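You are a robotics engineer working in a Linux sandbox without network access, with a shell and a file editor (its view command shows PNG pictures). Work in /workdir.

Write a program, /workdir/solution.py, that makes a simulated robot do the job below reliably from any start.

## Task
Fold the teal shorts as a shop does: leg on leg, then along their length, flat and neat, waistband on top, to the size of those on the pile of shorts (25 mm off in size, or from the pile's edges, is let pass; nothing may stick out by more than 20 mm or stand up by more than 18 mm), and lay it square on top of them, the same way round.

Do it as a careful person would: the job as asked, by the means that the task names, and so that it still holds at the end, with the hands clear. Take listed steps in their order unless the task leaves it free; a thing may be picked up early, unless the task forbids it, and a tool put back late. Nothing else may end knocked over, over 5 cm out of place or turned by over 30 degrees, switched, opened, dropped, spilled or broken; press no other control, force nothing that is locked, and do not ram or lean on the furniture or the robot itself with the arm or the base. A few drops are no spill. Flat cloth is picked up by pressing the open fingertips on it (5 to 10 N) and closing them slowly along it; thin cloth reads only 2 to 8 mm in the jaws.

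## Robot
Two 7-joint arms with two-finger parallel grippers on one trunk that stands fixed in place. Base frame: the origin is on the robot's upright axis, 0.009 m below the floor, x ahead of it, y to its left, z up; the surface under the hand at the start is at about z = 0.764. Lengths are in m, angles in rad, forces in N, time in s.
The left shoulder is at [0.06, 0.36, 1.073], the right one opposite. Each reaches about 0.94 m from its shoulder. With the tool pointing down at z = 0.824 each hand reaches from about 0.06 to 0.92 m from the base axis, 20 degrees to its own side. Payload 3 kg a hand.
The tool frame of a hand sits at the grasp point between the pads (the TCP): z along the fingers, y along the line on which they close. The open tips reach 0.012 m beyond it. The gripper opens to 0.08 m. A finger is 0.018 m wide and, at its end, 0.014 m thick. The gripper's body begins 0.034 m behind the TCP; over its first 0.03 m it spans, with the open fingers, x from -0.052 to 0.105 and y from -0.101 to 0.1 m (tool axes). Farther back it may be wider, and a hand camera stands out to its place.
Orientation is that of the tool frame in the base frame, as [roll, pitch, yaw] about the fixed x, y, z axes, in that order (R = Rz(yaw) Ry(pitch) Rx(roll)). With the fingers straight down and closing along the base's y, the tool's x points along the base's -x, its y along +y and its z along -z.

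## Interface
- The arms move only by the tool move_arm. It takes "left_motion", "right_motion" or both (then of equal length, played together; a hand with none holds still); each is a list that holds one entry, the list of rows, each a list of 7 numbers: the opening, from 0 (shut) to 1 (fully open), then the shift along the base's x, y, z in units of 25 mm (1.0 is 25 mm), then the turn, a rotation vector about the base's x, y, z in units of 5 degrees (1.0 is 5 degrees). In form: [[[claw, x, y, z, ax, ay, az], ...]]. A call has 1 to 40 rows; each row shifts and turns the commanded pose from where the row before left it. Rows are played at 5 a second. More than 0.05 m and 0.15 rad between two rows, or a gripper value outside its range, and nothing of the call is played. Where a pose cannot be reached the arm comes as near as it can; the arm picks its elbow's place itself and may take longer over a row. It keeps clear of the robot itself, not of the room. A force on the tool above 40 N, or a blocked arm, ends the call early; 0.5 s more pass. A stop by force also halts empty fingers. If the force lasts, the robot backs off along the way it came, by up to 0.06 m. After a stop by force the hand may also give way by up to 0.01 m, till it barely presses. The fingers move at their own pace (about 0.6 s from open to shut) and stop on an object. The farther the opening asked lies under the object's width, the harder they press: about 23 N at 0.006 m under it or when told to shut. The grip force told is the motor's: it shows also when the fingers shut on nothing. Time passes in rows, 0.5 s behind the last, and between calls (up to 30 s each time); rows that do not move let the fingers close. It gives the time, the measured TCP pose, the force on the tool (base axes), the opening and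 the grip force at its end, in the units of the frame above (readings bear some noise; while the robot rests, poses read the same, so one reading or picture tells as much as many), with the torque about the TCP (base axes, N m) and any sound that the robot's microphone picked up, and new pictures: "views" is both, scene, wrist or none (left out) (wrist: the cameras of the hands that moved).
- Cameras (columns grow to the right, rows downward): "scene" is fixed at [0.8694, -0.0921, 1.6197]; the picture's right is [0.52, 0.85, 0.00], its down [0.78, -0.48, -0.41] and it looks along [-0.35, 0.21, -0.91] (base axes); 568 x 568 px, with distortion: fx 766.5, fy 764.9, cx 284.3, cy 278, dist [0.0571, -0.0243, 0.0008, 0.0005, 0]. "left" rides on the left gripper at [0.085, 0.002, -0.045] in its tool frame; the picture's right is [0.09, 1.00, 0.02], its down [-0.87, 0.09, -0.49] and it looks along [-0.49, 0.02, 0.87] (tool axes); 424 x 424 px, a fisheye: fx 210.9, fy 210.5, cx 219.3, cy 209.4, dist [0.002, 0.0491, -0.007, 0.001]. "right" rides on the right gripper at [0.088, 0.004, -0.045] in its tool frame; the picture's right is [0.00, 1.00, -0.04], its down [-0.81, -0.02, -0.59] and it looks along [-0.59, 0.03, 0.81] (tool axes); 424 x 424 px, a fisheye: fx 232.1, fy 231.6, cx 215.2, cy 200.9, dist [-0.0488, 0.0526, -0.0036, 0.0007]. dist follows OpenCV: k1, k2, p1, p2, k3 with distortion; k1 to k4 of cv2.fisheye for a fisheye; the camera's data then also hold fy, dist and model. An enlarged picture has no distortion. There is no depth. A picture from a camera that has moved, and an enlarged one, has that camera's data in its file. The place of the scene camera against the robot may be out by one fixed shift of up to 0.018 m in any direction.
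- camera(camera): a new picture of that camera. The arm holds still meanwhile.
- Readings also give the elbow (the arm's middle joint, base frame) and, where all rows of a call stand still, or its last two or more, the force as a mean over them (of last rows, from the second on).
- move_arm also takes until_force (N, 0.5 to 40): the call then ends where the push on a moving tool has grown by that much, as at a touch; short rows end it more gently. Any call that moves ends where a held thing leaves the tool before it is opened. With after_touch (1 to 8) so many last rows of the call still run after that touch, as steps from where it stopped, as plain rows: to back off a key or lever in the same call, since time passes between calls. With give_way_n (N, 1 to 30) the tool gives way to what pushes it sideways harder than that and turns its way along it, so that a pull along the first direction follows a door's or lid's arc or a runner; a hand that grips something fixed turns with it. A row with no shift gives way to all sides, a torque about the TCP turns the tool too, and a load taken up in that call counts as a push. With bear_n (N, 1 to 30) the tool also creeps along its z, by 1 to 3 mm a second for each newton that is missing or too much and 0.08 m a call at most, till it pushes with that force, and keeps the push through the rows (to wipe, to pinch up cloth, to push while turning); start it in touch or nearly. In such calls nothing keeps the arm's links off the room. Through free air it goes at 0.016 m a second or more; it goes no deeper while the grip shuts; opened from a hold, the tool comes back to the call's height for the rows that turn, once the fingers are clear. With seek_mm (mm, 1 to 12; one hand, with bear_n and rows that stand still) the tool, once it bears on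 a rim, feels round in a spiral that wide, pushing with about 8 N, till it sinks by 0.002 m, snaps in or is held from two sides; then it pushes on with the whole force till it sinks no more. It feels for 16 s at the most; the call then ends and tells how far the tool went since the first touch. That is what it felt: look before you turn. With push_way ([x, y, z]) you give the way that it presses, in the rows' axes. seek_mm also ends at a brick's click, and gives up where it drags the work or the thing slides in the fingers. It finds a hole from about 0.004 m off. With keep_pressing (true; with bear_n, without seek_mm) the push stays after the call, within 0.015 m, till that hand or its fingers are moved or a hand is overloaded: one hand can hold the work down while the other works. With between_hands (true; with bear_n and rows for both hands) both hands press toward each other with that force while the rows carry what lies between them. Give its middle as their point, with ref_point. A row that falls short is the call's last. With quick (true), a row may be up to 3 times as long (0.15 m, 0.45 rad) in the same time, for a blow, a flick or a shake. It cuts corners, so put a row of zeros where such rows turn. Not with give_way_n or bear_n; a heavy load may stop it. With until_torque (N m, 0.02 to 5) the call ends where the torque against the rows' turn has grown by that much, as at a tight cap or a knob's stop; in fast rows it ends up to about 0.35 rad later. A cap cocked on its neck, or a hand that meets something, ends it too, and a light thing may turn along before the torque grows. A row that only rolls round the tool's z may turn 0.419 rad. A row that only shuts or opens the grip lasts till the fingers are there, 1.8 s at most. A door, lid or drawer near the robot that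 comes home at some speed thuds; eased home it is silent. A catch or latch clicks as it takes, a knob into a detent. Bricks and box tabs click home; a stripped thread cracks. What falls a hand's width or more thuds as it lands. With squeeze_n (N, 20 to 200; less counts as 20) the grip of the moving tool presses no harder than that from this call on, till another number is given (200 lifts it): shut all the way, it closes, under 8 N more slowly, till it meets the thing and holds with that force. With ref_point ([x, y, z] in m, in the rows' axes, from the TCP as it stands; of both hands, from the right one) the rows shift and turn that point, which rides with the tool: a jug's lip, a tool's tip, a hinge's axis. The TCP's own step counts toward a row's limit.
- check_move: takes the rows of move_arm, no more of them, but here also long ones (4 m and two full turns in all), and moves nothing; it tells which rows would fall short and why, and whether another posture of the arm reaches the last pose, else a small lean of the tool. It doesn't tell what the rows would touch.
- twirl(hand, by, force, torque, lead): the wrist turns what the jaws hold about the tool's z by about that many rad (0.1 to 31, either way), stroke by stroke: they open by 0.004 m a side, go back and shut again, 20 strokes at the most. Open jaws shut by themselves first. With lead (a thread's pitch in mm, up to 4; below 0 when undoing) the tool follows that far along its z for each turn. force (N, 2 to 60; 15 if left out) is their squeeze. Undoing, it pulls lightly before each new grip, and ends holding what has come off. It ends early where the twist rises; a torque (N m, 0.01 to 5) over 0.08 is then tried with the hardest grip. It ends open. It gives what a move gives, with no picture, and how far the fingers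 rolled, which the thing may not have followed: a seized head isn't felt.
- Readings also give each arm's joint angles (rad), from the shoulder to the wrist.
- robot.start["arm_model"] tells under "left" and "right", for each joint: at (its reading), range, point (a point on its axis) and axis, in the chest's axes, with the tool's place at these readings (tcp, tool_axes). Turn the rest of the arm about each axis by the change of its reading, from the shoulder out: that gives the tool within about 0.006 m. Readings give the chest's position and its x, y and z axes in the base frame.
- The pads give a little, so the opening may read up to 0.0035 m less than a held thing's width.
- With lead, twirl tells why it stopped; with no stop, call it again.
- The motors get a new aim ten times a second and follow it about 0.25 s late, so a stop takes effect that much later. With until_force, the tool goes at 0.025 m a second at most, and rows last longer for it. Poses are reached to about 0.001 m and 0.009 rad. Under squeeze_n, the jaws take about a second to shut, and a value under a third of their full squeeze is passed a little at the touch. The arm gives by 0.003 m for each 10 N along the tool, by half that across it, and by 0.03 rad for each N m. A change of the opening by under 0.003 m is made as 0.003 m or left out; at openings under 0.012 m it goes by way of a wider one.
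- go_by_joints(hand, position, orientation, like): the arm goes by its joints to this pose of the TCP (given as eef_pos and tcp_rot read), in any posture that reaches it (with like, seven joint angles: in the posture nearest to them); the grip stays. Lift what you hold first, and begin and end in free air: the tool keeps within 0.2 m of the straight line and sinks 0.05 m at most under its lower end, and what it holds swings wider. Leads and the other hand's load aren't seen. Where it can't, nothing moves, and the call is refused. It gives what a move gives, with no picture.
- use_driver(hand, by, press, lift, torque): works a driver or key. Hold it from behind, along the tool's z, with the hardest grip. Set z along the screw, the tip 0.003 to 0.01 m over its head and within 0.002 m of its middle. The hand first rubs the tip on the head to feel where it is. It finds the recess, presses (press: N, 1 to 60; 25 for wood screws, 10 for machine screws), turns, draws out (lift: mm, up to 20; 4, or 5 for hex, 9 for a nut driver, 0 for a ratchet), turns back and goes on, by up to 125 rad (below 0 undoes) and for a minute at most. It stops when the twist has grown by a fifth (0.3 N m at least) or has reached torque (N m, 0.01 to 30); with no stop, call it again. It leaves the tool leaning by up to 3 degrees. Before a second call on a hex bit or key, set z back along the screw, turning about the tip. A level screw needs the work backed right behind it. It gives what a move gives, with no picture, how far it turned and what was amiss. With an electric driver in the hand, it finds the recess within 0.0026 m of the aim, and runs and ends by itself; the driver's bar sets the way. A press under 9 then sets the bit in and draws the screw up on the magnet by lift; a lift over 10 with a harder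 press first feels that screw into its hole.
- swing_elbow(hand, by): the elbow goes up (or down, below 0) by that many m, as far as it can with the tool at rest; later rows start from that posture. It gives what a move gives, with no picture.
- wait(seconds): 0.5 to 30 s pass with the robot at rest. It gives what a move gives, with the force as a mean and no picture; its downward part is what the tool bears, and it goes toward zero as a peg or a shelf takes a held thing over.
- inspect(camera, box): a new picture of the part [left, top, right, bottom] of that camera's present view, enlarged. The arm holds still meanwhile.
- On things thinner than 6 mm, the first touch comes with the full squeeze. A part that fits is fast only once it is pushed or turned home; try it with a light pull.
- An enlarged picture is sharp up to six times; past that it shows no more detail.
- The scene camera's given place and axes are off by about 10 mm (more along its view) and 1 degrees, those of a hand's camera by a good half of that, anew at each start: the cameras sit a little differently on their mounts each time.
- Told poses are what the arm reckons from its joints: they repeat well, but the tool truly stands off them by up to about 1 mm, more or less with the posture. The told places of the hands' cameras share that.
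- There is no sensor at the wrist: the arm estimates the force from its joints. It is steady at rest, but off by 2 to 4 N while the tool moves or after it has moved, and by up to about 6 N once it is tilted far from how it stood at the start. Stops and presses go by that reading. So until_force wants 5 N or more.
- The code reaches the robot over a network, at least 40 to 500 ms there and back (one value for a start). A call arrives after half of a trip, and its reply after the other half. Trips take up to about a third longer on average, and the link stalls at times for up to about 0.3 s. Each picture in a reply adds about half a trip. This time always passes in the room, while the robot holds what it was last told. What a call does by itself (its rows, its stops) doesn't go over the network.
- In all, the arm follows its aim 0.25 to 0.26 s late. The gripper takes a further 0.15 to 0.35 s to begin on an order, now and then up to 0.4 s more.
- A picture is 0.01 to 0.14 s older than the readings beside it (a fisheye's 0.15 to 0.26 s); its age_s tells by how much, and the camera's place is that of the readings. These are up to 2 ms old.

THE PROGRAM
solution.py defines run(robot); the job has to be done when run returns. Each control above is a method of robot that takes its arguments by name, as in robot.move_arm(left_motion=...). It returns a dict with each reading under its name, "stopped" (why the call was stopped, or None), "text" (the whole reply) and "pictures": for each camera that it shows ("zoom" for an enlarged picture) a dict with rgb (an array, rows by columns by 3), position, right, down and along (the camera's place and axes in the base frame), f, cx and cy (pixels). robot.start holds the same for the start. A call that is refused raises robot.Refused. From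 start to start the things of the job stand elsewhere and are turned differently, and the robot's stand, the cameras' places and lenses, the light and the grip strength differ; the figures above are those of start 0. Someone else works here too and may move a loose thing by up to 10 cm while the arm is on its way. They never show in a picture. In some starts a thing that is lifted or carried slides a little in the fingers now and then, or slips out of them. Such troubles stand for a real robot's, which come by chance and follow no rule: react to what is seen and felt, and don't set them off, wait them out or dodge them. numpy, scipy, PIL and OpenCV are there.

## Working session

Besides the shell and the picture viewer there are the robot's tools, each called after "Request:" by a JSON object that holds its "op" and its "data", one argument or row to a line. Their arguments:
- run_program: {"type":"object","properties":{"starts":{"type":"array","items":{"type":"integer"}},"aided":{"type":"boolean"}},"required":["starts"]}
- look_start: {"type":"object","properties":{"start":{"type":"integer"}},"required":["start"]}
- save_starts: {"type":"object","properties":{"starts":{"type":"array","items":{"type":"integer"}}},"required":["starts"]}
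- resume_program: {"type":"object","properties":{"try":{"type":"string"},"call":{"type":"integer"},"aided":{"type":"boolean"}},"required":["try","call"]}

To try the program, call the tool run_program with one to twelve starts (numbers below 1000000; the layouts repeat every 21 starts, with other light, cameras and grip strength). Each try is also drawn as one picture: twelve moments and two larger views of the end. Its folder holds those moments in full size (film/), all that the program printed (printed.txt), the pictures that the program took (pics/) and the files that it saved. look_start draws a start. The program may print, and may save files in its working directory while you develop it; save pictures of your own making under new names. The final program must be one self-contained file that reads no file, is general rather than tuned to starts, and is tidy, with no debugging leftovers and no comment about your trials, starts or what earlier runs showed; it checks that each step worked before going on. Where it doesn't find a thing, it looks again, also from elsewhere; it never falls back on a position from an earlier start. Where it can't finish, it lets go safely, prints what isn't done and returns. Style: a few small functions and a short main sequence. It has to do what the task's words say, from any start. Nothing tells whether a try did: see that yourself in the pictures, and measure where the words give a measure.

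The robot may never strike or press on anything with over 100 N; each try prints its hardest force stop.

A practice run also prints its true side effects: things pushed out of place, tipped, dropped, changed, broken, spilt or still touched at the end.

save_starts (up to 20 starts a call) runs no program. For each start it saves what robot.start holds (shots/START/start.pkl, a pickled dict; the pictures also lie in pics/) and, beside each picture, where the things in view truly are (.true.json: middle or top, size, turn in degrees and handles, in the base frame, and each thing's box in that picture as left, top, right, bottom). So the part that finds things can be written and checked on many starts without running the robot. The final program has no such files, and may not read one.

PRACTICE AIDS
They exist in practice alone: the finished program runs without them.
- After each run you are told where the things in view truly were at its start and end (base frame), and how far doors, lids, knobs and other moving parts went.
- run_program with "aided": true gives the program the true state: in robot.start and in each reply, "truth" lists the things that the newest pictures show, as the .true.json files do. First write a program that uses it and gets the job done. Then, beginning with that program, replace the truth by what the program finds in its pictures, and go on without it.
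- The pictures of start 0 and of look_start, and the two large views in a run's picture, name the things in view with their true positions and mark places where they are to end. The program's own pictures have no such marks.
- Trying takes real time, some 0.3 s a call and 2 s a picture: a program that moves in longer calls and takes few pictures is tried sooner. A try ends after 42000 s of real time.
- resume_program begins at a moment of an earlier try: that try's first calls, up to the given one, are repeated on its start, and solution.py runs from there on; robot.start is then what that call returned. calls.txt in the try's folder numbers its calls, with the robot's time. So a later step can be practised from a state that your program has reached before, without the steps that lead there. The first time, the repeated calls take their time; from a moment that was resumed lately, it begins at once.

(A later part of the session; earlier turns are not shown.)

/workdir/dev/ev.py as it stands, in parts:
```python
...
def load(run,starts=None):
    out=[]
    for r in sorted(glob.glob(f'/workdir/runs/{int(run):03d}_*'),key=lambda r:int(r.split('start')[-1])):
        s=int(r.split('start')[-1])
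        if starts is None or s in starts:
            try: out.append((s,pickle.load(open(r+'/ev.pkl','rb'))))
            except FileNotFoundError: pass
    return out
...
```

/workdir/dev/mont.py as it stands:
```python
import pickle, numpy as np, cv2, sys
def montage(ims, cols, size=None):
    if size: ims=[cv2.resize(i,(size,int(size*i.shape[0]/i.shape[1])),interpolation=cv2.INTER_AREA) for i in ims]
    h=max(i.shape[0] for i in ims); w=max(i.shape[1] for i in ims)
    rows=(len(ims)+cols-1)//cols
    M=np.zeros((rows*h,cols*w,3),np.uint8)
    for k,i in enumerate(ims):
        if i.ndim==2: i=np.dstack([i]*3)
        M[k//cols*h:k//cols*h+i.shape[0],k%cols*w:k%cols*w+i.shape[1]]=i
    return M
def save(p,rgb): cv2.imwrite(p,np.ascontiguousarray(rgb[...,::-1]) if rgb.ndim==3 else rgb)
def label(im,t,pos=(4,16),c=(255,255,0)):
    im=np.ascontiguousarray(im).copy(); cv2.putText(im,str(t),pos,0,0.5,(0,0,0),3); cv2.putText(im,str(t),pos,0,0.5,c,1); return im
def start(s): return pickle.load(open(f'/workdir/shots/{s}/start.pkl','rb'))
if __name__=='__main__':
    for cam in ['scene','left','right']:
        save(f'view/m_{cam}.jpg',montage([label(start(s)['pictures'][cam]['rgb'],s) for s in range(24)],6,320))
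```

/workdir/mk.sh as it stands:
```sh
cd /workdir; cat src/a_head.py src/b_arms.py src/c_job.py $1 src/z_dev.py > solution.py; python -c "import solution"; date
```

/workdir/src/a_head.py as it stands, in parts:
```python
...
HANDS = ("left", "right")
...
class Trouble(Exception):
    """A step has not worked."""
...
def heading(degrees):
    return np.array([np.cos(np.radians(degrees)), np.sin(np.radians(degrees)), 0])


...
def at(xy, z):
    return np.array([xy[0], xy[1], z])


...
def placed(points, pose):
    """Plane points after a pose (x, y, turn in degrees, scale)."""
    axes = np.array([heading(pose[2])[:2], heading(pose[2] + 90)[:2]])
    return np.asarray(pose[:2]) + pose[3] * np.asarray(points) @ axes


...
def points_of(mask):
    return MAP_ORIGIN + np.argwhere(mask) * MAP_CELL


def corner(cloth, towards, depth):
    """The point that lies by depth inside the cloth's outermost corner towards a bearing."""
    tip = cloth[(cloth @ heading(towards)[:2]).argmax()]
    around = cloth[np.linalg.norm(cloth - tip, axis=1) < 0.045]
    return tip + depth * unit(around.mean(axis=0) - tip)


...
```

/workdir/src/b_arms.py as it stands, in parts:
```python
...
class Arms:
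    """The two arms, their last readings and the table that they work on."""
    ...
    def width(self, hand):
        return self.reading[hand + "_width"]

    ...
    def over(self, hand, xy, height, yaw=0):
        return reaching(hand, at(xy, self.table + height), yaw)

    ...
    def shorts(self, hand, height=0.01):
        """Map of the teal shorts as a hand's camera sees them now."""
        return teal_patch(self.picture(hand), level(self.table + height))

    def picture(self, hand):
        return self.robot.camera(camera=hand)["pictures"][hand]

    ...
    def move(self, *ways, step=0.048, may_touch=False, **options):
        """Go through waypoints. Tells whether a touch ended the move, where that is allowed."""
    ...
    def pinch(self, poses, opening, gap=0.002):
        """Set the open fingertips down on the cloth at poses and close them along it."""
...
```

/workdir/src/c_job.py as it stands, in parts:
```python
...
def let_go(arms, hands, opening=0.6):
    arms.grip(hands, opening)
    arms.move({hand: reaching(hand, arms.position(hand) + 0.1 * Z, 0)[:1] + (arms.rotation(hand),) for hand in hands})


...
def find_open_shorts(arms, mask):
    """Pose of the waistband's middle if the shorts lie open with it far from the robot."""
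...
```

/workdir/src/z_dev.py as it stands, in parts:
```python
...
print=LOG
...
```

```bash
cd /workdir && cat src/b_arms.py && cat src/c_job.py && cat src/z_dev.py
```

```text
# ---------------------------------------------------------------- moving

def reaching(hand, position, yaw):
    """A pose at a position, leaning away from the shoulder no more than the reach asks."""
    offset = position - np.array([0.06, 0.36 * SIDE[hand], 1.073])
    leans = np.radians(np.arange(76))
    wrist = np.hypot(np.hypot(*offset[:2]) - 0.21 * np.sin(leans) - 0.088 * np.cos(leans),
                     offset[2] + 0.21 * np.cos(leans) - 0.088 * np.sin(leans))
    beyond = np.maximum(wrist - 0.705, 0)
    return position - beyond.min() * unit(offset), tool(yaw, beyond.argmin(), bearing(offset))


def tip_drop(rotation, opening):
    """How far the lowest fingertip corner lies under the TCP."""
    return np.abs(rotation.as_matrix()[2]) @ [0.009, 0.04 * opening + 0.014, 0.012]


class Arms:
    """The two arms, their last readings and the table that they work on."""

    def __init__(self, robot):
        self.robot, self.reading = robot, robot.start
        self.opening = dict.fromkeys(HANDS, 1.0)
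        self.holding = set()
        self.table = self.edge = self.pile = None

    def position(self, hand):
        return np.array(self.reading[hand + "_eef_pos"])

    def rotation(self, hand):
        return Rotation.from_euler("xyz", self.reading[hand + "_tcp_rot"])

    def width(self, hand):
        return self.reading[hand + "_width"]

    def shifted(self, hand, shift):
        return self.position(hand) + shift, self.rotation(hand)

    def raised(self, hands, height):
        return {hand: self.shifted(hand, height * Z) for hand in hands}

    def over(self, hand, xy, height, yaw=0):
        return reaching(hand, at(xy, self.table + height), yaw)

    def span(self):
        return np.linalg.norm(self.position("left") - self.position("right"))

    def shorts(self, hand, height=0.01):
        """Map of the teal shorts as a hand's camera sees them now."""
        return teal_patch(self.picture(hand), level(self.table + height))

    def picture(self, hand):
        return self.robot.camera(camera=hand)["pictures"][hand]

    def rows(self, ways, step):
        """Motion rows through waypoints, each {hand: (position, rotation)}."""
        poses = {hand: self.shifted(hand, 0) for way in ways for hand in way}
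        rows = {hand: [] for hand in poses}
        for way in ways:
            goals = {**poses, **way}
            legs = {hand: np.r_[(goals[hand][0] - position) / 0.025,
                                (goals[hand][1] * rotation.inv()).as_rotvec(degrees=True) / 5]
                    for hand, (position, rotation) in poses.items()}
            count = 1 + int(max(max(np.linalg.norm(leg[:3]) * 0.025 / step, np.linalg.norm(leg[3:]) / 1.68)
                                for leg in legs.values()))
            for hand, leg in legs.items():
                rows[hand] += [[self.opening[hand], *(leg / count).tolist()]] * count
            poses = goals
        return rows

    def move(self, *ways, step=0.048, may_touch=False, **options):
        """Go through waypoints. Tells whether a touch ended the move, where that is allowed."""
        rows = self.rows(ways, step)
        for first in range(0, max(map(len, rows.values())), 40):
            motions = {hand + "_motion": [part[first:first + 40]] for hand, part in rows.items()}
            self.reading = self.robot.move_arm(**motions, **options)
            lost = {hand for hand in self.holding if self.width(hand) < 0.0008}
            self.holding -= lost
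            if lost:
                raise Trouble("the cloth slipped out of the fingers")
            if self.reading["stopped"] and may_touch:
                return True
            if self.reading["stopped"] or "out of reach" in self.reading["text"]:
                raise Trouble(self.reading["stopped"] or "a pose is out of reach")
        return False

    def swing(self, hand, pose, posture):
        """Go to a pose by the joints, in a posture like the given one."""
        self.reading = self.robot.go_by_joints(hand=hand, position=pose[0].tolist(), like=list(posture),
                                               orientation=pose[1].as_euler("xyz").tolist())

    def grip(self, hands, opening):
        self.opening.update(dict.fromkeys(hands, opening))
        self.holding -= set(hands)
        return self.move({hand: self.shifted(hand, 0) for hand in hands}, may_touch=True)

    def pinch(self, poses, opening, gap=0.002):
        """Set the open fingertips down on the cloth at poses and close them along it."""
        self.opening.update(dict.fromkeys(poses, opening))

        def above(height):
            return {hand: (at(position, self.table + tip_drop(rotation, opening) + gap + height), rotation)
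                    for hand, (position, rotation) in poses.items()}
        self.move(above(0.1), above(0.025))
        self.move(above(0), step=0.008, may_touch=True)
        if self.grip(poses, 0.0):
            self.move({hand: self.shifted(hand, 0.003 * Z) for hand in poses}, may_touch=True)
        self.holding |= {hand for hand in poses if self.width(hand) > 0.001}
        return set(poses) <= self.holding


# ---------------------------------------------------------------- the job

# Ways to take the cloth, for each hand: bearing of its corner, its yaw, and a shift along y.
ENDS = {"left": (100, -30, 0), "right": (-145, 30, 0)}
HEMS = {"left": (120, -130, 0), "right": (-120, 130, 0)}
WAIST = {"left": (143, -90, -0.012), "right": (-143, 90, 0.012)}
ELBOW_OUT = [-0.3, 1.2, 1.2, 1.3, -1.1, 1.4, -2.4]


def edge_x(arms, y):
    return arms.edge[0] + arms.edge[1] * y


def beside_pile(arms):
    """The y at which the free part of the table begins."""
    return max(-0.06, placed(FOLDED, arms.pile)[:, 1].max())


def survey(arms):
    """Find the table's height by touch, and its edge and the pile by sight."""
    arms.table = 0.76
    arms.move({"left": arms.over("left", (0.52, 0.28), 0.38), "right": arms.over("right", (0.66, -0.25), 0.36)})
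    picture = arms.picture("left")
    cloth = points_of(teal_patch(picture, level(arms.table)))
    spot = (0.62, cloth[:, 1].max() + 0.16)
    arms.move({"left": arms.over("left", spot, 0.2)}, {"left": arms.over("left", spot, 0.035)})
    if not arms.move({"left": arms.over("left", spot, -0.03)}, step=0.002, until_force=5, may_touch=True):
        raise Trouble("the table was not felt")
    arms.table = arms.position("left")[2] - 0.012
    arms.edge = find_table_edge(picture, arms.table)[0]
    arms.move(arms.raised(["left"], 0.15))
    arms.pile = find_pile(arms.picture("right"), arms.table + PILE_HEIGHT)[0]


def overview(arms, xy):
    arms.move({"left": arms.over("left", xy, 0.36), "right": arms.over("right", (0.58, -0.12), 0.25, 45)})
    return arms.shorts("left")


def let_go(arms, hands, opening=0.6):
    arms.grip(hands, opening)
    arms.move({hand: reaching(hand, arms.position(hand) + 0.1 * Z, 0)[:1] + (arms.rotation(hand),) for hand in hands})


def on_table(arms, mask):
    cloth = points_of(mask)
    return cloth[cloth[:, 0] > edge_x(arms, cloth[:, 1]) + 0.025]


def take_corners(arms, mask, hold):
    """Pinch two outer corners of the cloth, each after a close look."""
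    def spot(hand, seen, deeper=0.0):
        towards, _, aside = hold[hand]
        return corner(on_table(arms, seen), towards, 0.018 + deeper) + [0, aside]
    spots = {hand: spot(hand, mask) for hand in HANDS}
    for attempt in range(3):
        hands = [hand for hand in HANDS if hand not in arms.holding]
        arms.move({hand: arms.over(hand, spots[hand], 0.2, hold[hand][1]) for hand in hands})
        spots.update({hand: spot(hand, arms.shorts(hand), 0.008 * attempt) for hand in hands})
        if arms.pinch({hand: arms.over(hand, spots[hand], 0.01, hold[hand][1]) for hand in hands}, 0.55):
            return
        let_go(arms, set(hands) - arms.holding)
    raise Trouble("a corner could not be pinched")


def legs_nearest(cloth):
    """Whether the cloth's near side has a gap as between two legs."""
    left, right = corner(cloth, 135, 0), corner(cloth, -135, 0)
    line = np.linspace(left, right, 40)[5:-5]
    return max(cloth[abs(cloth[:, 1] - y) < 0.004, 0].min() - x for x, y in line) > 0.06


def abreast(arms, x, y, height, span):
    """Both hands side by side, their pads facing the robot."""
    return {hand: arms.over(hand, (x, y + SIDE[hand] * span / 2), height, -80 * SIDE[hand]) for hand in HANDS}


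def stretch(arms, y):
    """Lift the cloth by both hands and part them till it is taut. Gives their distance."""
    arms.move(arms.raised(HANDS, 0.15), abreast(arms, 0.58, y, 0.52, max(0.2, arms.span() - 0.04)))
    arms.move(abreast(arms, 0.58, y, 0.52, 0.66), step=0.005, until_force=5, may_touch=True)
    print("span", arms.span())
    return arms.span()


def draw_over_edge(arms, y, span, whole):
    """Draw the hanging cloth over the table's edge, which smooths it: the whole of it, or its upper part."""
    edge = edge_x(arms, y)
    path = [(edge - 0.07, 0.54), (edge - 0.07, 0.09), (edge + 0.16, 0.07)]
    path += [(0.8, 0.09), (0.86, 0.19), (0.86, 0.1)] if whole else [(edge + 0.32, 0.05)]
    arms.move(*[abreast(arms, x, y, height, span) for x, height in path], step=0.04)
    let_go(arms, HANDS, 0.5)


def find_open_shorts(arms, mask):
    """Pose of the waistband's middle if the shorts lie open with it far from the robot."""
    cloth, distance = points_of(mask), outside(mask)
    left, right = corner(cloth, 35, 0), corner(cloth, -35, 0)
    pose = (*(left + right) / 2, bearing(left - right) - 90, 1)
    points = along_edges(OPEN)[0]
    x, y = placed(points, pose).T
    points = points[x > edge_x(arms, y) + 0.02]
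    pose = refined(pose, lambda p: np.mean(np.minimum(abs(sample(distance, placed(points, p))), 0.03)))
    errors = abs(sample(distance, placed(points, pose)))
    print("open", pose[3], np.percentile(errors, [50, 90, 100]))
    return pose if np.percentile(errors, 90) < 0.015 and abs(pose[3] - 1) < 0.1 else None


def spread(arms):
    """Regrasp and lay out the shorts till they lie open on the table. Gives their pose."""
    free = beside_pile(arms)
    mask, hold = overview(arms, (0.65, free + 0.25)), ENDS
    for _ in range(4):
        print("HOLD", {id(ENDS): "ends", id(HEMS): "hems", id(WAIST): "waist"}[id(hold)])
        take_corners(arms, mask, hold)
        span = stretch(arms, free + 0.25)
        if hold is WAIST and 0.29 < span < 0.38:
            draw_over_edge(arms, free + 0.24, span - 0.01, whole=False)
        else:
            draw_over_edge(arms, free + 0.27, span * (0.95 if hold is ENDS else 0.85), whole=True)
        mask = overview(arms, (0.65, free + 0.25))
        pose = find_open_shorts(arms, mask)
        if pose is not None:
            return pose
        hold = HEMS if legs_nearest(on_table(arms, mask)) else WAIST
    raise Trouble("the shorts could not be spread out")


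def fold_leg_on_leg(arms, pose):
    """Lift the open shorts by their centre line and lay them on one side. The left hand keeps its hold."""
    waist, crotch = placed([[-0.018, -0.008], [-0.268, -0.004]], pose)
    arms.swing("left", arms.over("left", waist, 0.15, pose[2] - 179), ELBOW_OUT)
    poses = {"left": arms.over("left", waist, 0.01, pose[2] - 179), "right": arms.over("right", crotch, 0.01, pose[2])}
    if not arms.pinch(poses, 0.5):
        raise Trouble("the centre line could not be pinched")
    span, free, x = arms.span(), beside_pile(arms), edge_x(arms, pose[1]) + 0.25

    def line(dx, y, height, rise=0.0):
        far = np.array([x + dx, y, 0])
        return {"left": arms.over("left", far, height, -168),
                "right": arms.over("right", far - span * heading(12), height + rise, 12)}
    end = max(0.27, free + 0.25)
    arms.move(arms.raised(HANDS, 0.15), line(0.04, end - 0.19, 0.24))
    arms.move(line(0.035, end - 0.17, 0.17, 0.03), line(0, end, 0.035, 0.025), step=0.04)
    let_go(arms, ["right"], 0.5)


def take_folded_waist(arms):
    """Pinch both waist corners with the right hand while the left one holds the waist's fold."""
    fold = arms.position("left")
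    arms.move({"left": (fold, tool(-100)), "right": arms.over("right", fold + [-0.05, -0.2, 0], 0.2, 80)})
    cloth = points_of(arms.shorts("right"))
    tip = corner(cloth[np.linalg.norm(cloth - fold[:2], axis=1) < 0.23], -30, 0)
    along = bearing(fold[:2] + [0.018, 0] - tip)
    spot = at(tip, 0) + 0.032 * heading(along) + 0.015 * heading(along + 90)
    print("corner", tip - fold[:2], along)
    if not arms.pinch({"right": (spot, tool(along, 17, along))}, 0.8, 0.002):
        raise Trouble("the waist corners could not be pinched")


def lay_on_pile(arms):
    """Hang the shorts by the folded waist, trail the legs onto the pile and fold the waist back over them."""
    span = np.linalg.norm((arms.position("left") - arms.position("right"))[:2]) + 0.012
    turn = arms.pile[2]
    print("waist span", span)

    def pair(along, height, left, right):
        spots = placed([[along, -0.012], [along, -0.012 - span]], (*arms.pile[:3], 1))
        z = arms.table + PILE_HEIGHT + height
        return {"left": (at(spots[0], z), tool(turn - 84, *left)), "right": (at(spots[1], z), tool(turn + 90, *right))}
    inward = (25, turn - 90), (25, turn + 90)
    arms.move(arms.raised(HANDS, 0.1), pair(0, 0.5, *inward), pair(0.19, 0.49, (62, -36), (50, 20)), views="both")
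    arms.move(pair(0.21, 0.44, (62, -36), (50, 20)), pair(0.12, 0.33, (45, -36), (25, 40)), pair(0, 0.22, *inward),
              pair(-0.195, 0.06, *inward), step=0.03, views="both")
    arms.move(pair(-0.1, 0.15, *inward), pair(0.02, 0.19, *inward), pair(0.14, 0.16, (32, -50), (25, 80)),
              pair(0.2, 0.09, (45, -45), (25, 70)), pair(0.22, 0.055, (48, -45), (25, 70)), step=0.03, views="both")
    arms.grip(HANDS, 0.4)
    arms.move(pair(0.22, 0.14, (50, -45), (28, 70)))
    middle = placed([[0.13, -0.14]], arms.pile)[0]
    arms.move({"left": arms.over("left", middle + [-0.05, 0.4], 0.25, -80), "right": arms.over("right", middle, 0.3, 90)})
    arms.shorts("right")


def run(robot):
    arms = Arms(robot)
    survey(arms)
    fold_leg_on_leg(arms, spread(arms))
    take_folded_waist(arms)
    lay_on_pile(arms)

# ================= development wrapper
import os as _os, time as _time, pickle as _pickle, traceback as _tb, sys as _sys
START=int(_os.getcwd().split('start')[-1].split('_')[0]) if 'start' in _os.getcwd() else 0
_EV=[]
def LOG(*a):
    with open('log.txt','a') as f: f.write(' '.join(str(np.round(x,3).tolist()) if isinstance(x,(np.ndarray,float)) else str(x) for x in a)+'\n')
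print=LOG
class _Proxy:
    def __init__(s,r):
        s.r=r; s.start=r.start; s.Refused=r.Refused; s.t0=_time.time(); s.n=0; s.truth={}
        if 'left_eef_pos' not in s.start: s.start=r.wait(seconds=0.5)
    def __getattr__(s,name):
        def call(**kw):
            who='/'.join([f.name for f in _tb.extract_stack()[:-1] if f.filename==_tb.extract_stack()[-1].filename and f.name not in('run','move','picture','_p')][-3:])
            try: r=getattr(s.r,name)(**kw)
            except s.r.Refused as e: LOG('REFUSED',name,who,str(e)[:200]); raise
            s.n+=1
            if r.get('pictures'): s.truth={t['name'].split()[-2]:t for t in r.get('truth',[]) if len(t['name'].split())>1}
            if 'left_eef_pos' in r:
                extra=[l for l in r['text'].split('\n') if not l.startswith(('left_','right_','t:','chest','stop','left joints','right joints'))]
                LOG(f"#{s.n} {_time.time()-s.t0:.0f}|{r['t']:.0f} {who}",*[f"{h[0]}({' '.join('%.3f'%v for v in r[h+'_eef_pos'])}) F{np.linalg.norm(r[h+'_contact_force']):.0f} w{r[h+'_width']*1e3:.1f}" for h in HANDS],(r['stopped'] or '')[:160],str(extra)[:260] if extra else '')
                _EV.append(('read',s.n,who,{k:v for k,v in r.items() if k.startswith(('left_','right_'))}))
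            for c,p in (r.get('pictures') or {}).items():
                _EV.append(('pic',s.n,who,c,dict(p),s.truth))
            return r
        return call
_pinch=Arms.pinch
def _p(self,poses,*a,**k):
    _EV.append(('pinch',{h:(p,R.as_matrix()) for h,(p,R) in poses.items()})); return _pinch(self,poses,*a,**k)
Arms.pinch=_p
_init=Arms.__init__
def _i(self,*a):
    global _A; _A=self; _init(self,*a)
Arms.__init__=_i
_run=run
def run(robot):
    try: _run(_Proxy(robot))
    except Exception as e: LOG('EXC',[(f.name,f.lineno) for f in _tb.extract_tb(e.__traceback__)][1:],repr(e))
    _pickle.dump(dict(ev=_EV,table=_A.table,edge=_A.edge,pile=_A.pile),open('ev.pkl','wb'))
```

```bash
cd /workdir && ls; ls runs | tail -30; ls dev src; cat dev/ev.py; cat dev/sum.sh
```

```text
dev
mk.sh
pics
runs
shots
solution.py
src
start0
view
036_start26
036_start3
036_start5
036_start6
036_start7
036_start9
037_start0
037_start1
037_start12
037_start13
037_start15
037_start17
037_start18
037_start2
037_start3
037_start4
037_start5
037_start8
038_start0
038_start1
038_start12
038_start13
038_start15
038_start17
038_start18
038_start2
038_start3
038_start4
038_start5
038_start8
dev:
__pycache__
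ev.py
ik.py
lib.py
mont.py
scan.py
show.py
sides.py
sum.sh
t1.py
top.py
ts.sh

src:
a_head.py
b_arms.py
c_job.py
exp.py
z_dev.py
"usage: ev.py run [filter-substring] [cols] [res] [starts] : ortho views with truth and pinches"
import sys,glob,pickle,re; sys.path[:0]=['/workdir/dev']
from mont import *; from lib import *
def load(run,starts=None):
    out=[]
    for r in sorted(glob.glob(f'/workdir/runs/{int(run):03d}_*'),key=lambda r:int(r.split('start')[-1])):
        s=int(r.split('start')[-1])
        if starts is None or s in starts:
            try: out.append((s,pickle.load(open(r+'/ev.pkl','rb'))))
            except FileNotFoundError: pass
    return out
def draw(D,k,s,x=(0.3,1.0),y=(-0.45,0.65),res=0.003,dz=0.01):
    e=D['ev'][k]; pic=e[4]; z=D['table']+dz
    im=np.ascontiguousarray(ortho(pic,z,x,y,res)); px=lambda p:(int((y[1]-p[1])/res),int((x[1]-p[0])/res))
    if 'hanging' in e[2]:
        rd=[q for q in D['ev'][:k] if q[0]=='read'][-1][3]; top=np.array(rd[{'left':'right','right':'left'}[e[3]]+'_eef_pos']); tg=top-[0,0,0.38]
        n,w=im.shape[:2]; im=np.ascontiguousarray(upright(pic,tg,0.8,n,w))
        d=tg-pic['position']; a=unit(d); r=unit(np.cross(a,[0,0,1])); dn=np.cross(a,r)
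        def pp(p):
            v=np.array(p)-pic['position']; v=v*np.linalg.norm(d)/(v@a); return int(w/2+v@r*n/0.8),int(n/2+v@dn*n/0.8)
    else:
        def pp(p):
            v=np.array(p)-pic['position']; return px(pic['position']+v*(z-pic['position'][2])/min(v[2],-0.01))
    for c,t in zip(e[5].get('teal',{}).get('own_corners',[]),'HhWw'):
        cv2.circle(im,pp(c),2,(255,255,0) if t in 'Hh' else (255,0,255),-1); cv2.putText(im,t,pp(c),0,0.4,(255,255,255))
    for q in D['ev'][k+1:]:
        if q[0]=='pic': break
        if q[0]=='pinch':
            for p,R in q[1].values(): cv2.line(im,px(p-0.03*R[:,1]),px(p+0.03*R[:,1]),(0,255,0),1); cv2.circle(im,px(p),2,(0,255,0),1)
    return label(im,f'{s} #{e[1]} {e[2].split("/")[0][:12]}')
if __name__=='__main__':
    a=dict(f='',cols=6,res=0.004,starts=None,x=(0.3,1.0),y=(-0.45,0.65),dz=0.01,sl=slice(None),out='a'); a.update({k:(v if k in('f','out') else eval(v)) for k,v in (t.split('=') for t in sys.argv[2:])})
    ims=[]
    for s,D in load(sys.argv[1],a['starts']):
        ks=[k for k,e in enumerate(D['ev']) if e[0]=='pic' and re.search(a['f'],e[2]+':'+e[3])]
        ks=ks[a['sl']] if isinstance(a['sl'],slice) else [ks[i] for i in a['sl'] if -len(ks)<=i<len(ks)]
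        ims+=[draw(D,k,s,a['x'],a['y'],a['res'],a['dz']) for k in ks]
    save(f"/workdir/view/{a['out']}.jpg",montage(ims,a['cols']))
for r in $(ls -d /workdir/runs/$(printf %03d $1)_* | sort -t t -k3 -n); do echo ${r##*start}: $(grep -v '^#' $r/log.txt | cut -c1-200) $(grep -o '[a-z]* hand out of reach,.*' $r/log.txt | sed 's/hand out of reach, approached as far as the arm can//' | cut -c1-170); done
```

```bash
cd /workdir && python dev/ev.py 38 'sl=slice(None)' starts=[1] res=0.0035 cols=5 && cut -c1-170 runs/038_start1/log.txt | sed -n '38,90p'; echo; cut -c1-170 runs/038_start0/log.txt | tail -14
```

```text
#42 1363|97 spread/stretch l(0.579 0.358 1.266) F2 w2.9 r(0.580 0.024 1.266) F3 w2.9 stopped in row 7 (right hand): the force on the tool changed by as much as was asked;
span 0.334
#43 1460|103 spread/draw_over_edge l(0.754 0.342 0.796) F2 w2.9 r(0.755 0.018 0.796) F1 w2.9  
#44 1488|105 draw_over_edge/let_go/grip l(0.754 0.342 0.796) F2 w39.8 r(0.755 0.018 0.796) F1 w39.8  
#45 1506|106 spread/draw_over_edge/let_go l(0.754 0.342 0.895) F1 w39.8 r(0.755 0.017 0.895) F1 w39.8  
#46 1526|109 spread/overview l(0.650 0.191 1.106) F2 w39.8 r(0.580 -0.120 0.996) F1 w39.8  
open 0.927 [0.003, 0.007, 0.015]
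#48 1531|113 fold_leg_on_leg/swing l(0.764 0.176 0.896) F1 w39.8 r(0.580 -0.119 0.996) F0 w39.8  
#49 1536|116 fold_leg_on_leg/pinch l(0.762 0.174 0.785) F1 w39.8 r(0.531 0.173 0.786) F1 w39.8  
#50 1551|118 fold_leg_on_leg/pinch l(0.764 0.175 0.762) F5 w39.8 r(0.532 0.171 0.761) F3 w39.8  
#51 1635|123 fold_leg_on_leg/pinch/grip l(0.764 0.175 0.762) F3 w2.9 r(0.532 0.171 0.761) F3 w2.9  
#52 1671|126 fold_leg_on_leg l(0.725 0.081 0.985) F2 w2.6 r(0.498 0.032 0.985) F2 w2.6  
#53 1711|129 fold_leg_on_leg l(0.685 0.268 0.782) F2 w2.6 r(0.457 0.222 0.808) F1 w2.6  
#54 1735|131 fold_leg_on_leg/let_go/grip l(0.685 0.268 0.781) F2 w2.6 r(0.458 0.222 0.808) F1 w39.6  
#55 1752|132 fold_leg_on_leg/let_go l(0.685 0.268 0.781) F2 w2.6 r(0.458 0.221 0.907) F1 w39.6  
#56 1788|135 take_folded_waist l(0.685 0.269 0.781) F3 w1.7 r(0.635 0.069 0.946) F2 w39.6  
corner [0.038, -0.196] 95.731
#58 1810|137 take_folded_waist/pinch l(0.685 0.269 0.781) F2 w1.7 r(0.705 0.103 0.787) F2 w63.6  
#59 1831|139 take_folded_waist/pinch l(0.685 0.269 0.781) F2 w1.7 r(0.705 0.102 0.766) F6 w63.8  
#60 1858|141 take_folded_waist/pinch/grip l(0.685 0.269 0.781) F2 w1.7 r(0.705 0.102 0.763) F3 w1.7  
waist span 0.18
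#61 1946|146 lay_on_pile l(0.730 -0.156 1.268) F7 w1.7 r(0.778 -0.324 1.268) F5 w1.7  
#62 2041|151 lay_on_pile l(0.360 -0.253 0.837) F5 w1.7 r(0.407 -0.430 0.836) F5 w1.7  
#63 2130|157 lay_on_pile l(0.760 -0.146 0.833) F5 w1.7 r(0.809 -0.319 0.833) F3 w1.7  
#64 2152|158 lay_on_pile/grip l(0.760 -0.145 0.832) F3 w31.4 r(0.809 -0.320 0.833) F2 w31.7  
#65 2168|159 lay_on_pile l(0.760 -0.145 0.917) F3 w31.7 r(0.808 -0.319 0.919) F3 w31.7  
#66 2174|162 lay_on_pile l(0.654 0.108 0.997) F1 w31.7 r(0.705 -0.291 1.046) F2 w31.7  

#41 1285|95 spread/stretch l(0.579 0.335 1.282) F2 w2.2 r(0.579 0.045 1.280) F1 w3.1  
#42 1314|97 spread/stretch l(0.578 0.355 1.282) F2 w2.2 r(0.579 0.025 1.280) F3 w3.1 stopped in row 6 (left hand): the force on the tool changed by as much as was asked; 
span 0.33
#43 1409|103 spread/draw_over_edge l(0.775 0.341 0.814) F2 w2.2 r(0.775 0.020 0.815) F2 w3.1  
#44 1431|104 draw_over_edge/let_go/grip l(0.776 0.341 0.813) F2 w40.1 r(0.776 0.019 0.814) F2 w40.1  
#45 1460|106 spread/draw_over_edge/let_go l(0.776 0.341 0.913) F1 w40.1 r(0.776 0.020 0.912) F1 w40.3  
#46 1479|110 spread/overview l(0.651 0.190 1.124) F1 w40.1 r(0.580 -0.120 1.013) F2 w40.3  
open 0.943 [0.002, 0.006, 0.009]
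#48 1484|115 fold_leg_on_leg/swing l(0.776 0.186 0.913) F4 w40.1 r(0.580 -0.120 1.013) F1 w40.3  
#49 1486|118 fold_leg_on_leg/pinch l(0.775 0.186 0.802) F1 w40.1 r(0.540 0.172 0.803) F2 w40.3  
#50 1502|120 fold_leg_on_leg/pinch l(0.776 0.187 0.778) F3 w40.3 r(0.541 0.172 0.779) F5 w40.1  
#51 1578|125 fold_leg_on_leg/pinch/grip l(0.776 0.187 0.778) F3 w1.2 r(0.540 0.172 0.779) F7 w2.9  
#52 1610|128 fold_leg_on_leg l(0.744 0.081 1.002) F2 w0.0 r(0.512 0.030 1.000) F2 w2.9  
EXC [('run', 487), ('fold_leg_on_leg', 443), ('move', 269)] Trouble('the cloth slipped out of the fingers')
```

View /workdir/view/a.jpg

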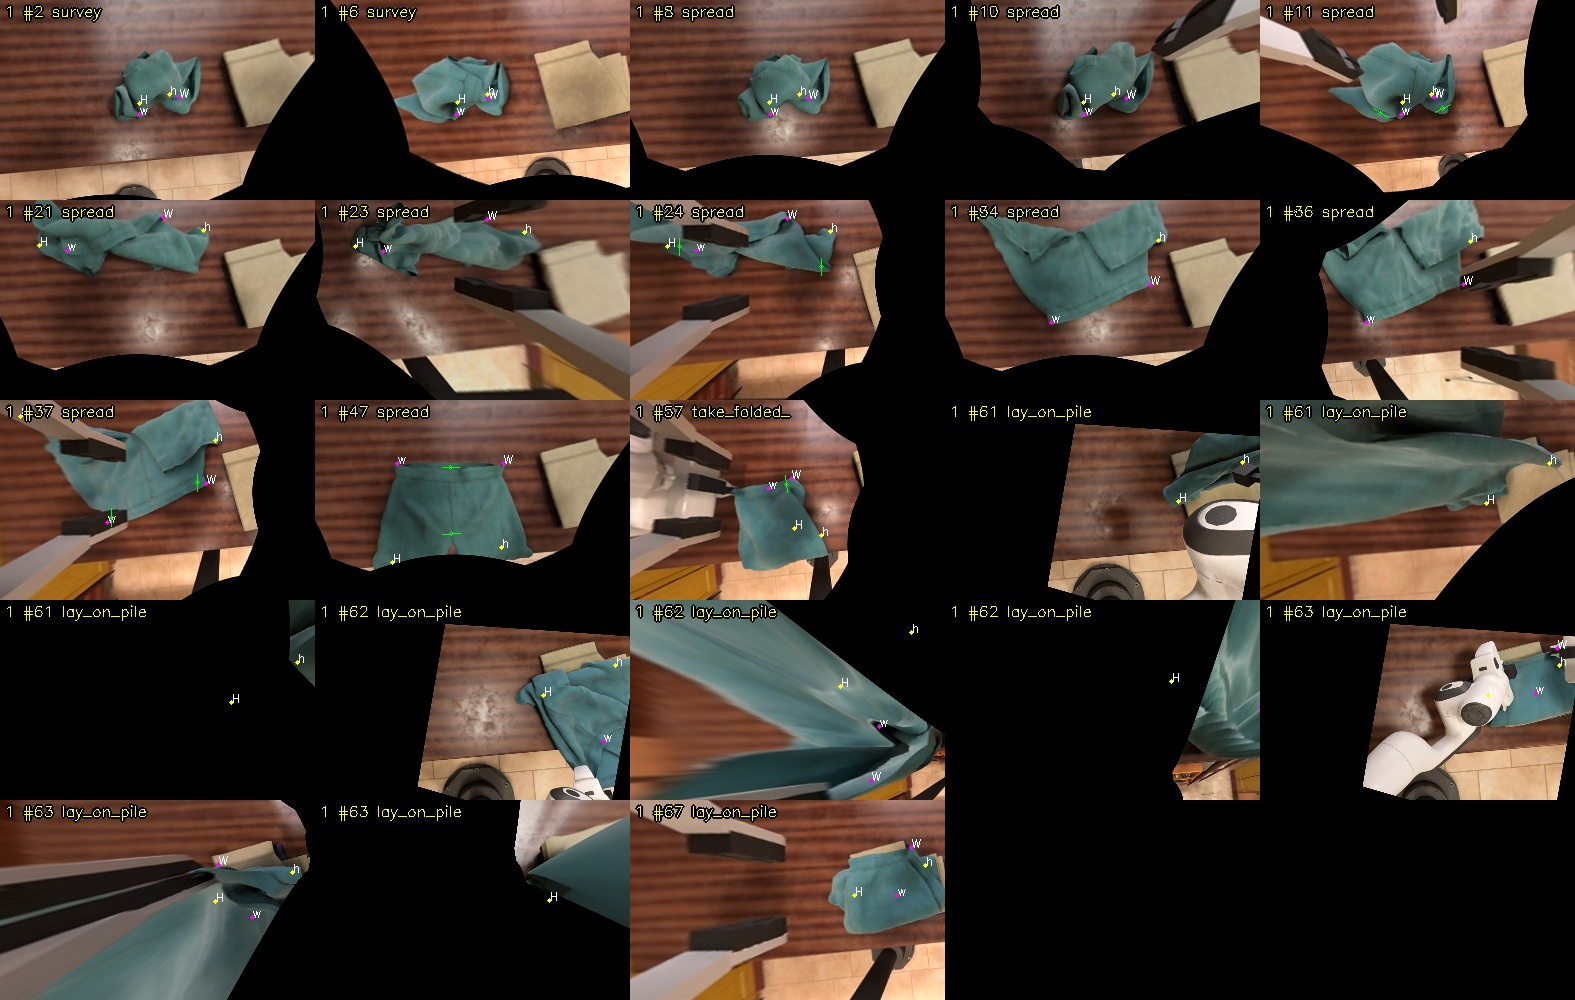

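```bash
cd /workdir && python dev/ev.py 38 f=overview 'sl=[1,2]' res=0.004 cols=6 'x=(0.35,1.15)' 'y=(-0.35,0.7)'; ls runs/038_start1 runs/038_start1/film; ls runs | head -60 | tr '\n' ' '
```

```text
runs/038_start1:
calls.txt
ev.pkl
film
film.png
log.txt
pics
printed.txt
solution.py

runs/038_start1/film:
00_0s.png
01_16s.png
02_34s.png
03_48s.png
04_61s.png
05_77s.png
06_95s.png
07_109s.png
08_123s.png
09_139s.png
10_151s.png
11_162s.png
004_start0 005_start0 006_start1 006_start22 006_start43 007_start1 008_start1 009_start1 010_start1 011_start1 012_start1 013_start1 014_start1 015_start1 016_start1 017_start1 018_start1 019_start1 020_start1 021_start1 022_start1 023_start1 024_start1 025_start1 026_start1 027_start1 028_start1 029_start1 030_start1 031_start1 032_start0 032_start11 032_start12 032_start14 032_start15 032_start18 032_start2 032_start26 032_start3 032_start31 032_start5 032_start6 033_start0 033_start1 033_start2 033_start3 033_start4 033_start5 034_start1 035_start0 035_start1 035_start2 035_start3 035_start4 035_start5 035_start6 035_start7 036_start0 036_start1 036_start13 
```

View /workdir/view/a.jpg

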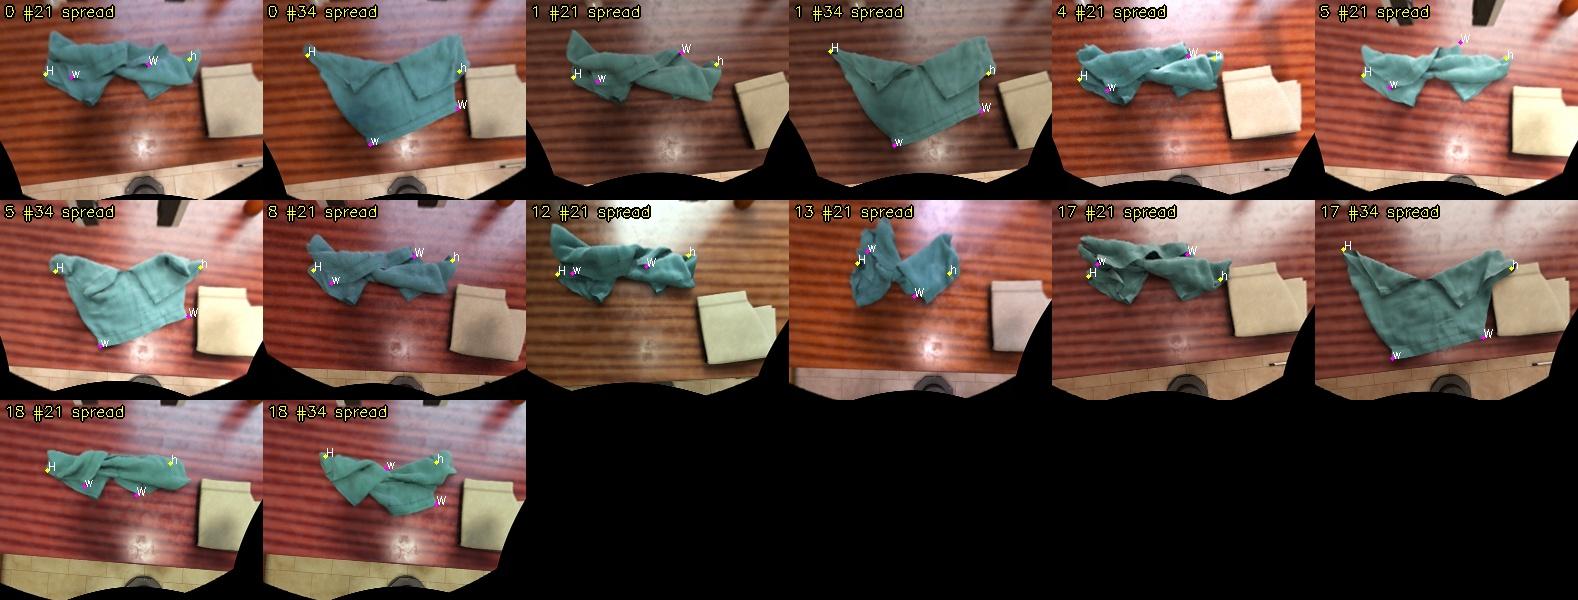

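```bash
cd /workdir && cut -c1-150 runs/038_start1/log.txt | sed -n '6,37p'; ls runs/038_start{4,8,12,13}/film | tr '\n' ' '; python - <<'E'
import sys,glob; sys.path[:0]=['dev']
from PIL import Image
fs=[]
for s in (4,8,12):
    fs+=sorted(glob.glob(f'runs/038_start{s}/film/*.png'))[3:8]
ims=[Image.open(f).convert('RGB') for f in fs]; print(ims[0].size)
w,h=ims[0].size; k=320/w
M=Image.new('RGB',(320*5,int(h*k)*3))
for i,im in enumerate(ims): M.paste(im.resize((320,int(h*k))),((i%5)*320,(i//5)*int(h*k)))
M.save('view/b.jpg',quality=88)
E
```

```text
HOLD ends
#9 16|16 spread/take_corners l(0.647 0.252 0.947) F1 w79.9 r(0.622 0.009 0.947) F2 w79.9  
#12 38|18 spread/take_corners/pinch l(0.604 0.229 0.785) F2 w43.9 r(0.620 0.010 0.785) F2 w43.9  
#13 81|20 spread/take_corners/pinch l(0.606 0.227 0.765) F11 w43.9 r(0.621 0.009 0.761) F2 w43.9  
#14 157|22 take_corners/pinch/grip l(0.606 0.227 0.766) F10 w6.7 r(0.622 0.010 0.763) F7 w7.7  
#15 275|26 spread/stretch l(0.579 0.289 1.260) F2 w4.6 r(0.579 0.090 1.264) F2 w3.8  
#16 455|34 spread/stretch l(0.579 0.455 1.264) F4 w4.8 r(0.579 -0.076 1.267) F5 w3.8 stopped in row 36 (left hand): the force on the tool changed by a
span 0.531
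#17 644|42 spread/draw_over_edge l(0.859 0.464 0.846) F2 w4.6 r(0.860 -0.043 0.847) F2 w3.8  
#18 670|43 draw_over_edge/let_go/grip l(0.859 0.464 0.846) F2 w39.6 r(0.861 -0.043 0.846) F3 w39.8  
#19 697|44 spread/draw_over_edge/let_go l(0.858 0.463 0.947) F3 w39.6 r(0.860 -0.044 0.947) F3 w39.8  
#20 727|48 spread/overview l(0.651 0.191 1.105) F1 w39.6 r(0.580 -0.119 0.996) F2 w39.8  
open 0.084 [0.009, 0.035, 0.037]
HOLD waist
#22 731|51 spread/take_corners l(0.827 0.472 0.947) F3 w39.6 r(0.765 -0.011 0.946) F1 w39.8  
#25 764|54 spread/take_corners/pinch l(0.836 0.478 0.785) F1 w43.7 r(0.766 -0.021 0.786) F2 w43.7  
#26 794|56 spread/take_corners/pinch l(0.836 0.478 0.762) F4 w43.7 r(0.766 -0.020 0.761) F5 w43.7  
#27 906|61 take_corners/pinch/grip l(0.836 0.478 0.762) F3 w3.1 r(0.766 -0.019 0.762) F7 w3.4  
#28 968|65 spread/stretch l(0.580 0.420 1.265) F2 w3.1 r(0.579 -0.043 1.263) F2 w3.4  
#29 1028|69 spread/stretch l(0.580 0.494 1.266) F3 w3.1 r(0.580 -0.113 1.266) F5 w3.4 stopped in row 17 (right hand): the force on the tool changed by
span 0.607
#30 1161|77 spread/draw_over_edge l(0.859 0.468 0.846) F1 w3.1 r(0.860 -0.049 0.847) F3 w3.4  
#31 1191|79 draw_over_edge/let_go/grip l(0.859 0.468 0.847) F2 w40.1 r(0.860 -0.049 0.847) F3 w40.3  
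#32 1215|80 spread/draw_over_edge/let_go l(0.859 0.469 0.946) F1 w40.1 r(0.860 -0.050 0.947) F1 w40.3  
#33 1224|83 spread/overview l(0.650 0.189 1.106) F2 w40.1 r(0.579 -0.119 0.997) F2 w40.3  
open 0.806 [0.031, 0.087, 0.14]
HOLD waist
#35 1227|86 spread/take_corners l(0.583 0.262 0.948) F2 w40.1 r(0.714 -0.038 0.946) F1 w40.3  
#38 1234|88 spread/take_corners/pinch l(0.589 0.259 0.784) F0 w44.2 r(0.711 -0.042 0.785) F1 w44.4  
#39 1253|90 spread/take_corners/pinch l(0.590 0.258 0.761) F5 w43.9 r(0.712 -0.041 0.761) F4 w44.4  
#40 1284|91 take_corners/pinch/grip l(0.590 0.258 0.762) F2 w9.4 r(0.711 -0.041 0.762) F4 w2.9  
#41 1337|94 spread/stretch l(0.579 0.333 1.265) F3 w8.9 r(0.580 0.048 1.265) F1 w2.9  
runs/038_start12/film: 00_0s.png 01_5s.png 02_12s.png 03_17s.png 04_24s.png 05_34s.png 06_34s.png 07_42s.png 08_48s.png 09_53s.png 10_60s.png 11_62s.png  runs/038_start13/film: 00_0s.png 01_7s.png 02_13s.png 03_22s.png 04_28s.png 05_35s.png 06_46s.png 07_53s.png 08_59s.png 09_64s.png 10_70s.png 11_73s.png  runs/038_start4/film: 00_0s.png 01_9s.png 02_17s.png 03_23s.png 04_33s.png 05_41s.png 06_53s.png 07_58s.png 08_65s.png 09_70s.png 10_75s.png 11_80s.png  runs/038_start8/film: 00_0s.png 01_8s.png 02_13s.png 03_19s.png 04_26s.png 05_36s.png 06_36s.png 07_44s.png 08_50s.png 09_57s.png 10_64s.png 11_65s.png (640, 400)
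```

View /workdir/view/b.jpg

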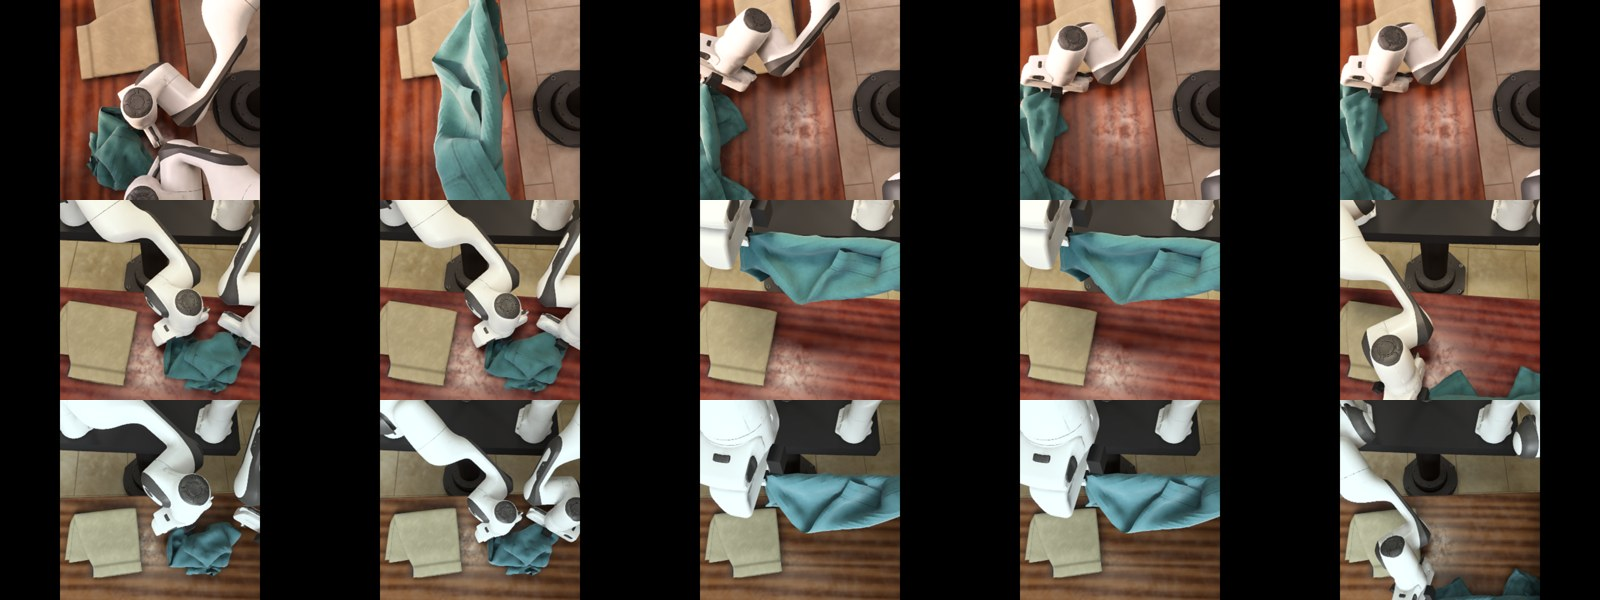

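```bash
cd /workdir && cat > src/exp.py <<'E'


def restore(robot, name):
    import pickle
    D = pickle.load(open(f'/workdir/runs/{name}/ev.pkl', 'rb'))
    arms = Arms(robot); arms.table, arms.edge, arms.pile = D['table'], D['edge'], D['pile']
    for h in HANDS:
        if arms.width(h) < 0.012: arms.holding.add(h); arms.opening[h] = 0.0
        else: arms.opening[h] = min(1, arms.width(h) / 0.08)
    return arms, D


def look_down(arms, hand, xy, yaw, height=0.2):
    arms.move({hand: arms.over(hand, at(xy, 0) + 0.085 * heading(yaw), height, yaw)})
    return points_of(arms.shorts(hand))


def fold_leg_on_leg(arms, pose):
    turn = pose[2]
    ahead, aside = heading(turn), heading(turn + 90)
    left, right = placed([[0, 0.19], [0, -0.19]], pose)
    arms.move({"right": arms.over("right", (0.6, -0.3), 0.25, 45)})
    right = corner(look_down(arms, "left", right - [0.06, 0], turn), turn - 35, 0)
    left = corner(look_down(arms, "left", left - [0.06, 0], turn), turn + 35, 0)
    print('corners', left, right)
    start, end = at(left, 0) - 0.025 * ahead - 0.01 * aside, at(right, 0) - 0.02 * ahead + 0.02 * aside
    if not arms.pinch({"left": arms.over("left", start, 0.01, turn)}, 0.5):
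        raise Trouble("no")
    arc = [{"left": arms.over("left", start + (end - start) * (1 - np.cos(a)) / 2, 0.022 + 0.14 * np.sin(a), turn)}
           for a in np.radians([30, 60, 90, 120, 150, 180])]
    arms.move(*arc[:3], step=0.03); arms.picture("right")
    arms.move(*arc[3:], step=0.03); arms.picture("right")
    let_go(arms, ["left"], 0.35)
    cloth = look_down(arms, "left", end + 0.1 * aside - 0.1 * ahead, turn, 0.28)
    arms.picture("right")


def run(robot):
    arms, D = restore(robot, '038_start1')
    pose = find_open_shorts(arms, arms.shorts("left"))
    fold_leg_on_leg(arms, pose)
E
sh mk.sh src/exp.py
```

```text
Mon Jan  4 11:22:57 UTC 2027
```

Request:
{"op": "resume_program", "data": {
  "try": "038_start1",
  "call": 47,
  "aided": true
}}

```text
start 1: the program ran to its end; ended at 131 s after 18 calls; force stops 0; side effects: none; picture: runs/039_start1/film.png
truly, at the start (base frame, m): teal shorts middle [0.695, 0.125, 0.778], its own corners (two of the hem, then the upper outer ends) [[0.644, 0.16, 0.747], [0.673, 0.052, 0.747], [0.651, 0.033, 0.772], [0.601, 0.159, 0.751]], the middle of its top edge [0.694, 0.039, 0.791], 19% lying open; folded beige shorts middle [0.712, -0.297, 0.769]; folded blue shorts middle [0.708, -0.304, 0.754]
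truly, at the end (base frame, m): teal shorts middle [0.582, 0.11, 0.742], its own corners (two of the hem, then the upper outer ends) [[0.517, 0.397, 0.763], [0.456, -0.077, 0.609], [0.774, -0.006, 0.763], [0.776, 0.014, 0.779]], the middle of its top edge [0.792, 0.175, 0.758], 52% lying open; folded beige shorts middle [0.712, -0.297, 0.769]; folded blue shorts middle [0.708, -0.304, 0.754]
```

```bash
cd /workdir; python dev/ev.py 39 res=0.0025 cols=4 'x=(0.3,0.95)' 'y=(-0.3,0.65)' && cut -c1-150 runs/039_start1/log.txt
```

```text
open 0.926 [0.002, 0.008, 0.013]
#2 2|111 fold_leg_on_leg l(0.650 0.191 1.107) F2 w39.8 r(0.600 -0.300 0.997) F2 w39.8  
#3 3|113 fold_leg_on_leg/look_down l(0.805 0.007 0.946) F2 w39.8 r(0.600 -0.300 0.997) F1 w39.8  
#5 6|115 fold_leg_on_leg/look_down l(0.800 0.359 0.947) F3 w39.8 r(0.600 -0.300 0.997) F1 w39.8  
corners [0.771, 0.366] [0.774, 0.0]
#7 8|117 fold_leg_on_leg/pinch l(0.746 0.356 0.785) F1 w39.8 r(0.600 -0.300 0.997) F3 w39.8  
#8 12|119 fold_leg_on_leg/pinch l(0.747 0.355 0.762) F3 w39.6 r(0.600 -0.300 0.997) F2 w39.8  
#9 19|120 fold_leg_on_leg/pinch/grip l(0.746 0.355 0.763) F6 w3.1 r(0.600 -0.300 0.997) F2 w39.8  
#10 31|123 fold_leg_on_leg l(0.750 0.188 0.906) F1 w2.9 r(0.600 -0.299 0.997) F2 w39.8  
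#12 46|126 fold_leg_on_leg l(0.754 0.018 0.770) F5 w2.9 r(0.600 -0.299 0.997) F3 w39.8  
#14 57|127 fold_leg_on_leg/let_go/grip l(0.754 0.018 0.768) F1 w27.8 r(0.600 -0.300 0.997) F3 w39.8  
#15 63|128 fold_leg_on_leg/let_go l(0.754 0.019 0.868) F1 w28.1 r(0.601 -0.300 0.997) F2 w39.8  
#16 64|130 fold_leg_on_leg/look_down l(0.738 0.118 1.027) F1 w28.1 r(0.600 -0.300 0.997) F2 w39.8  
```

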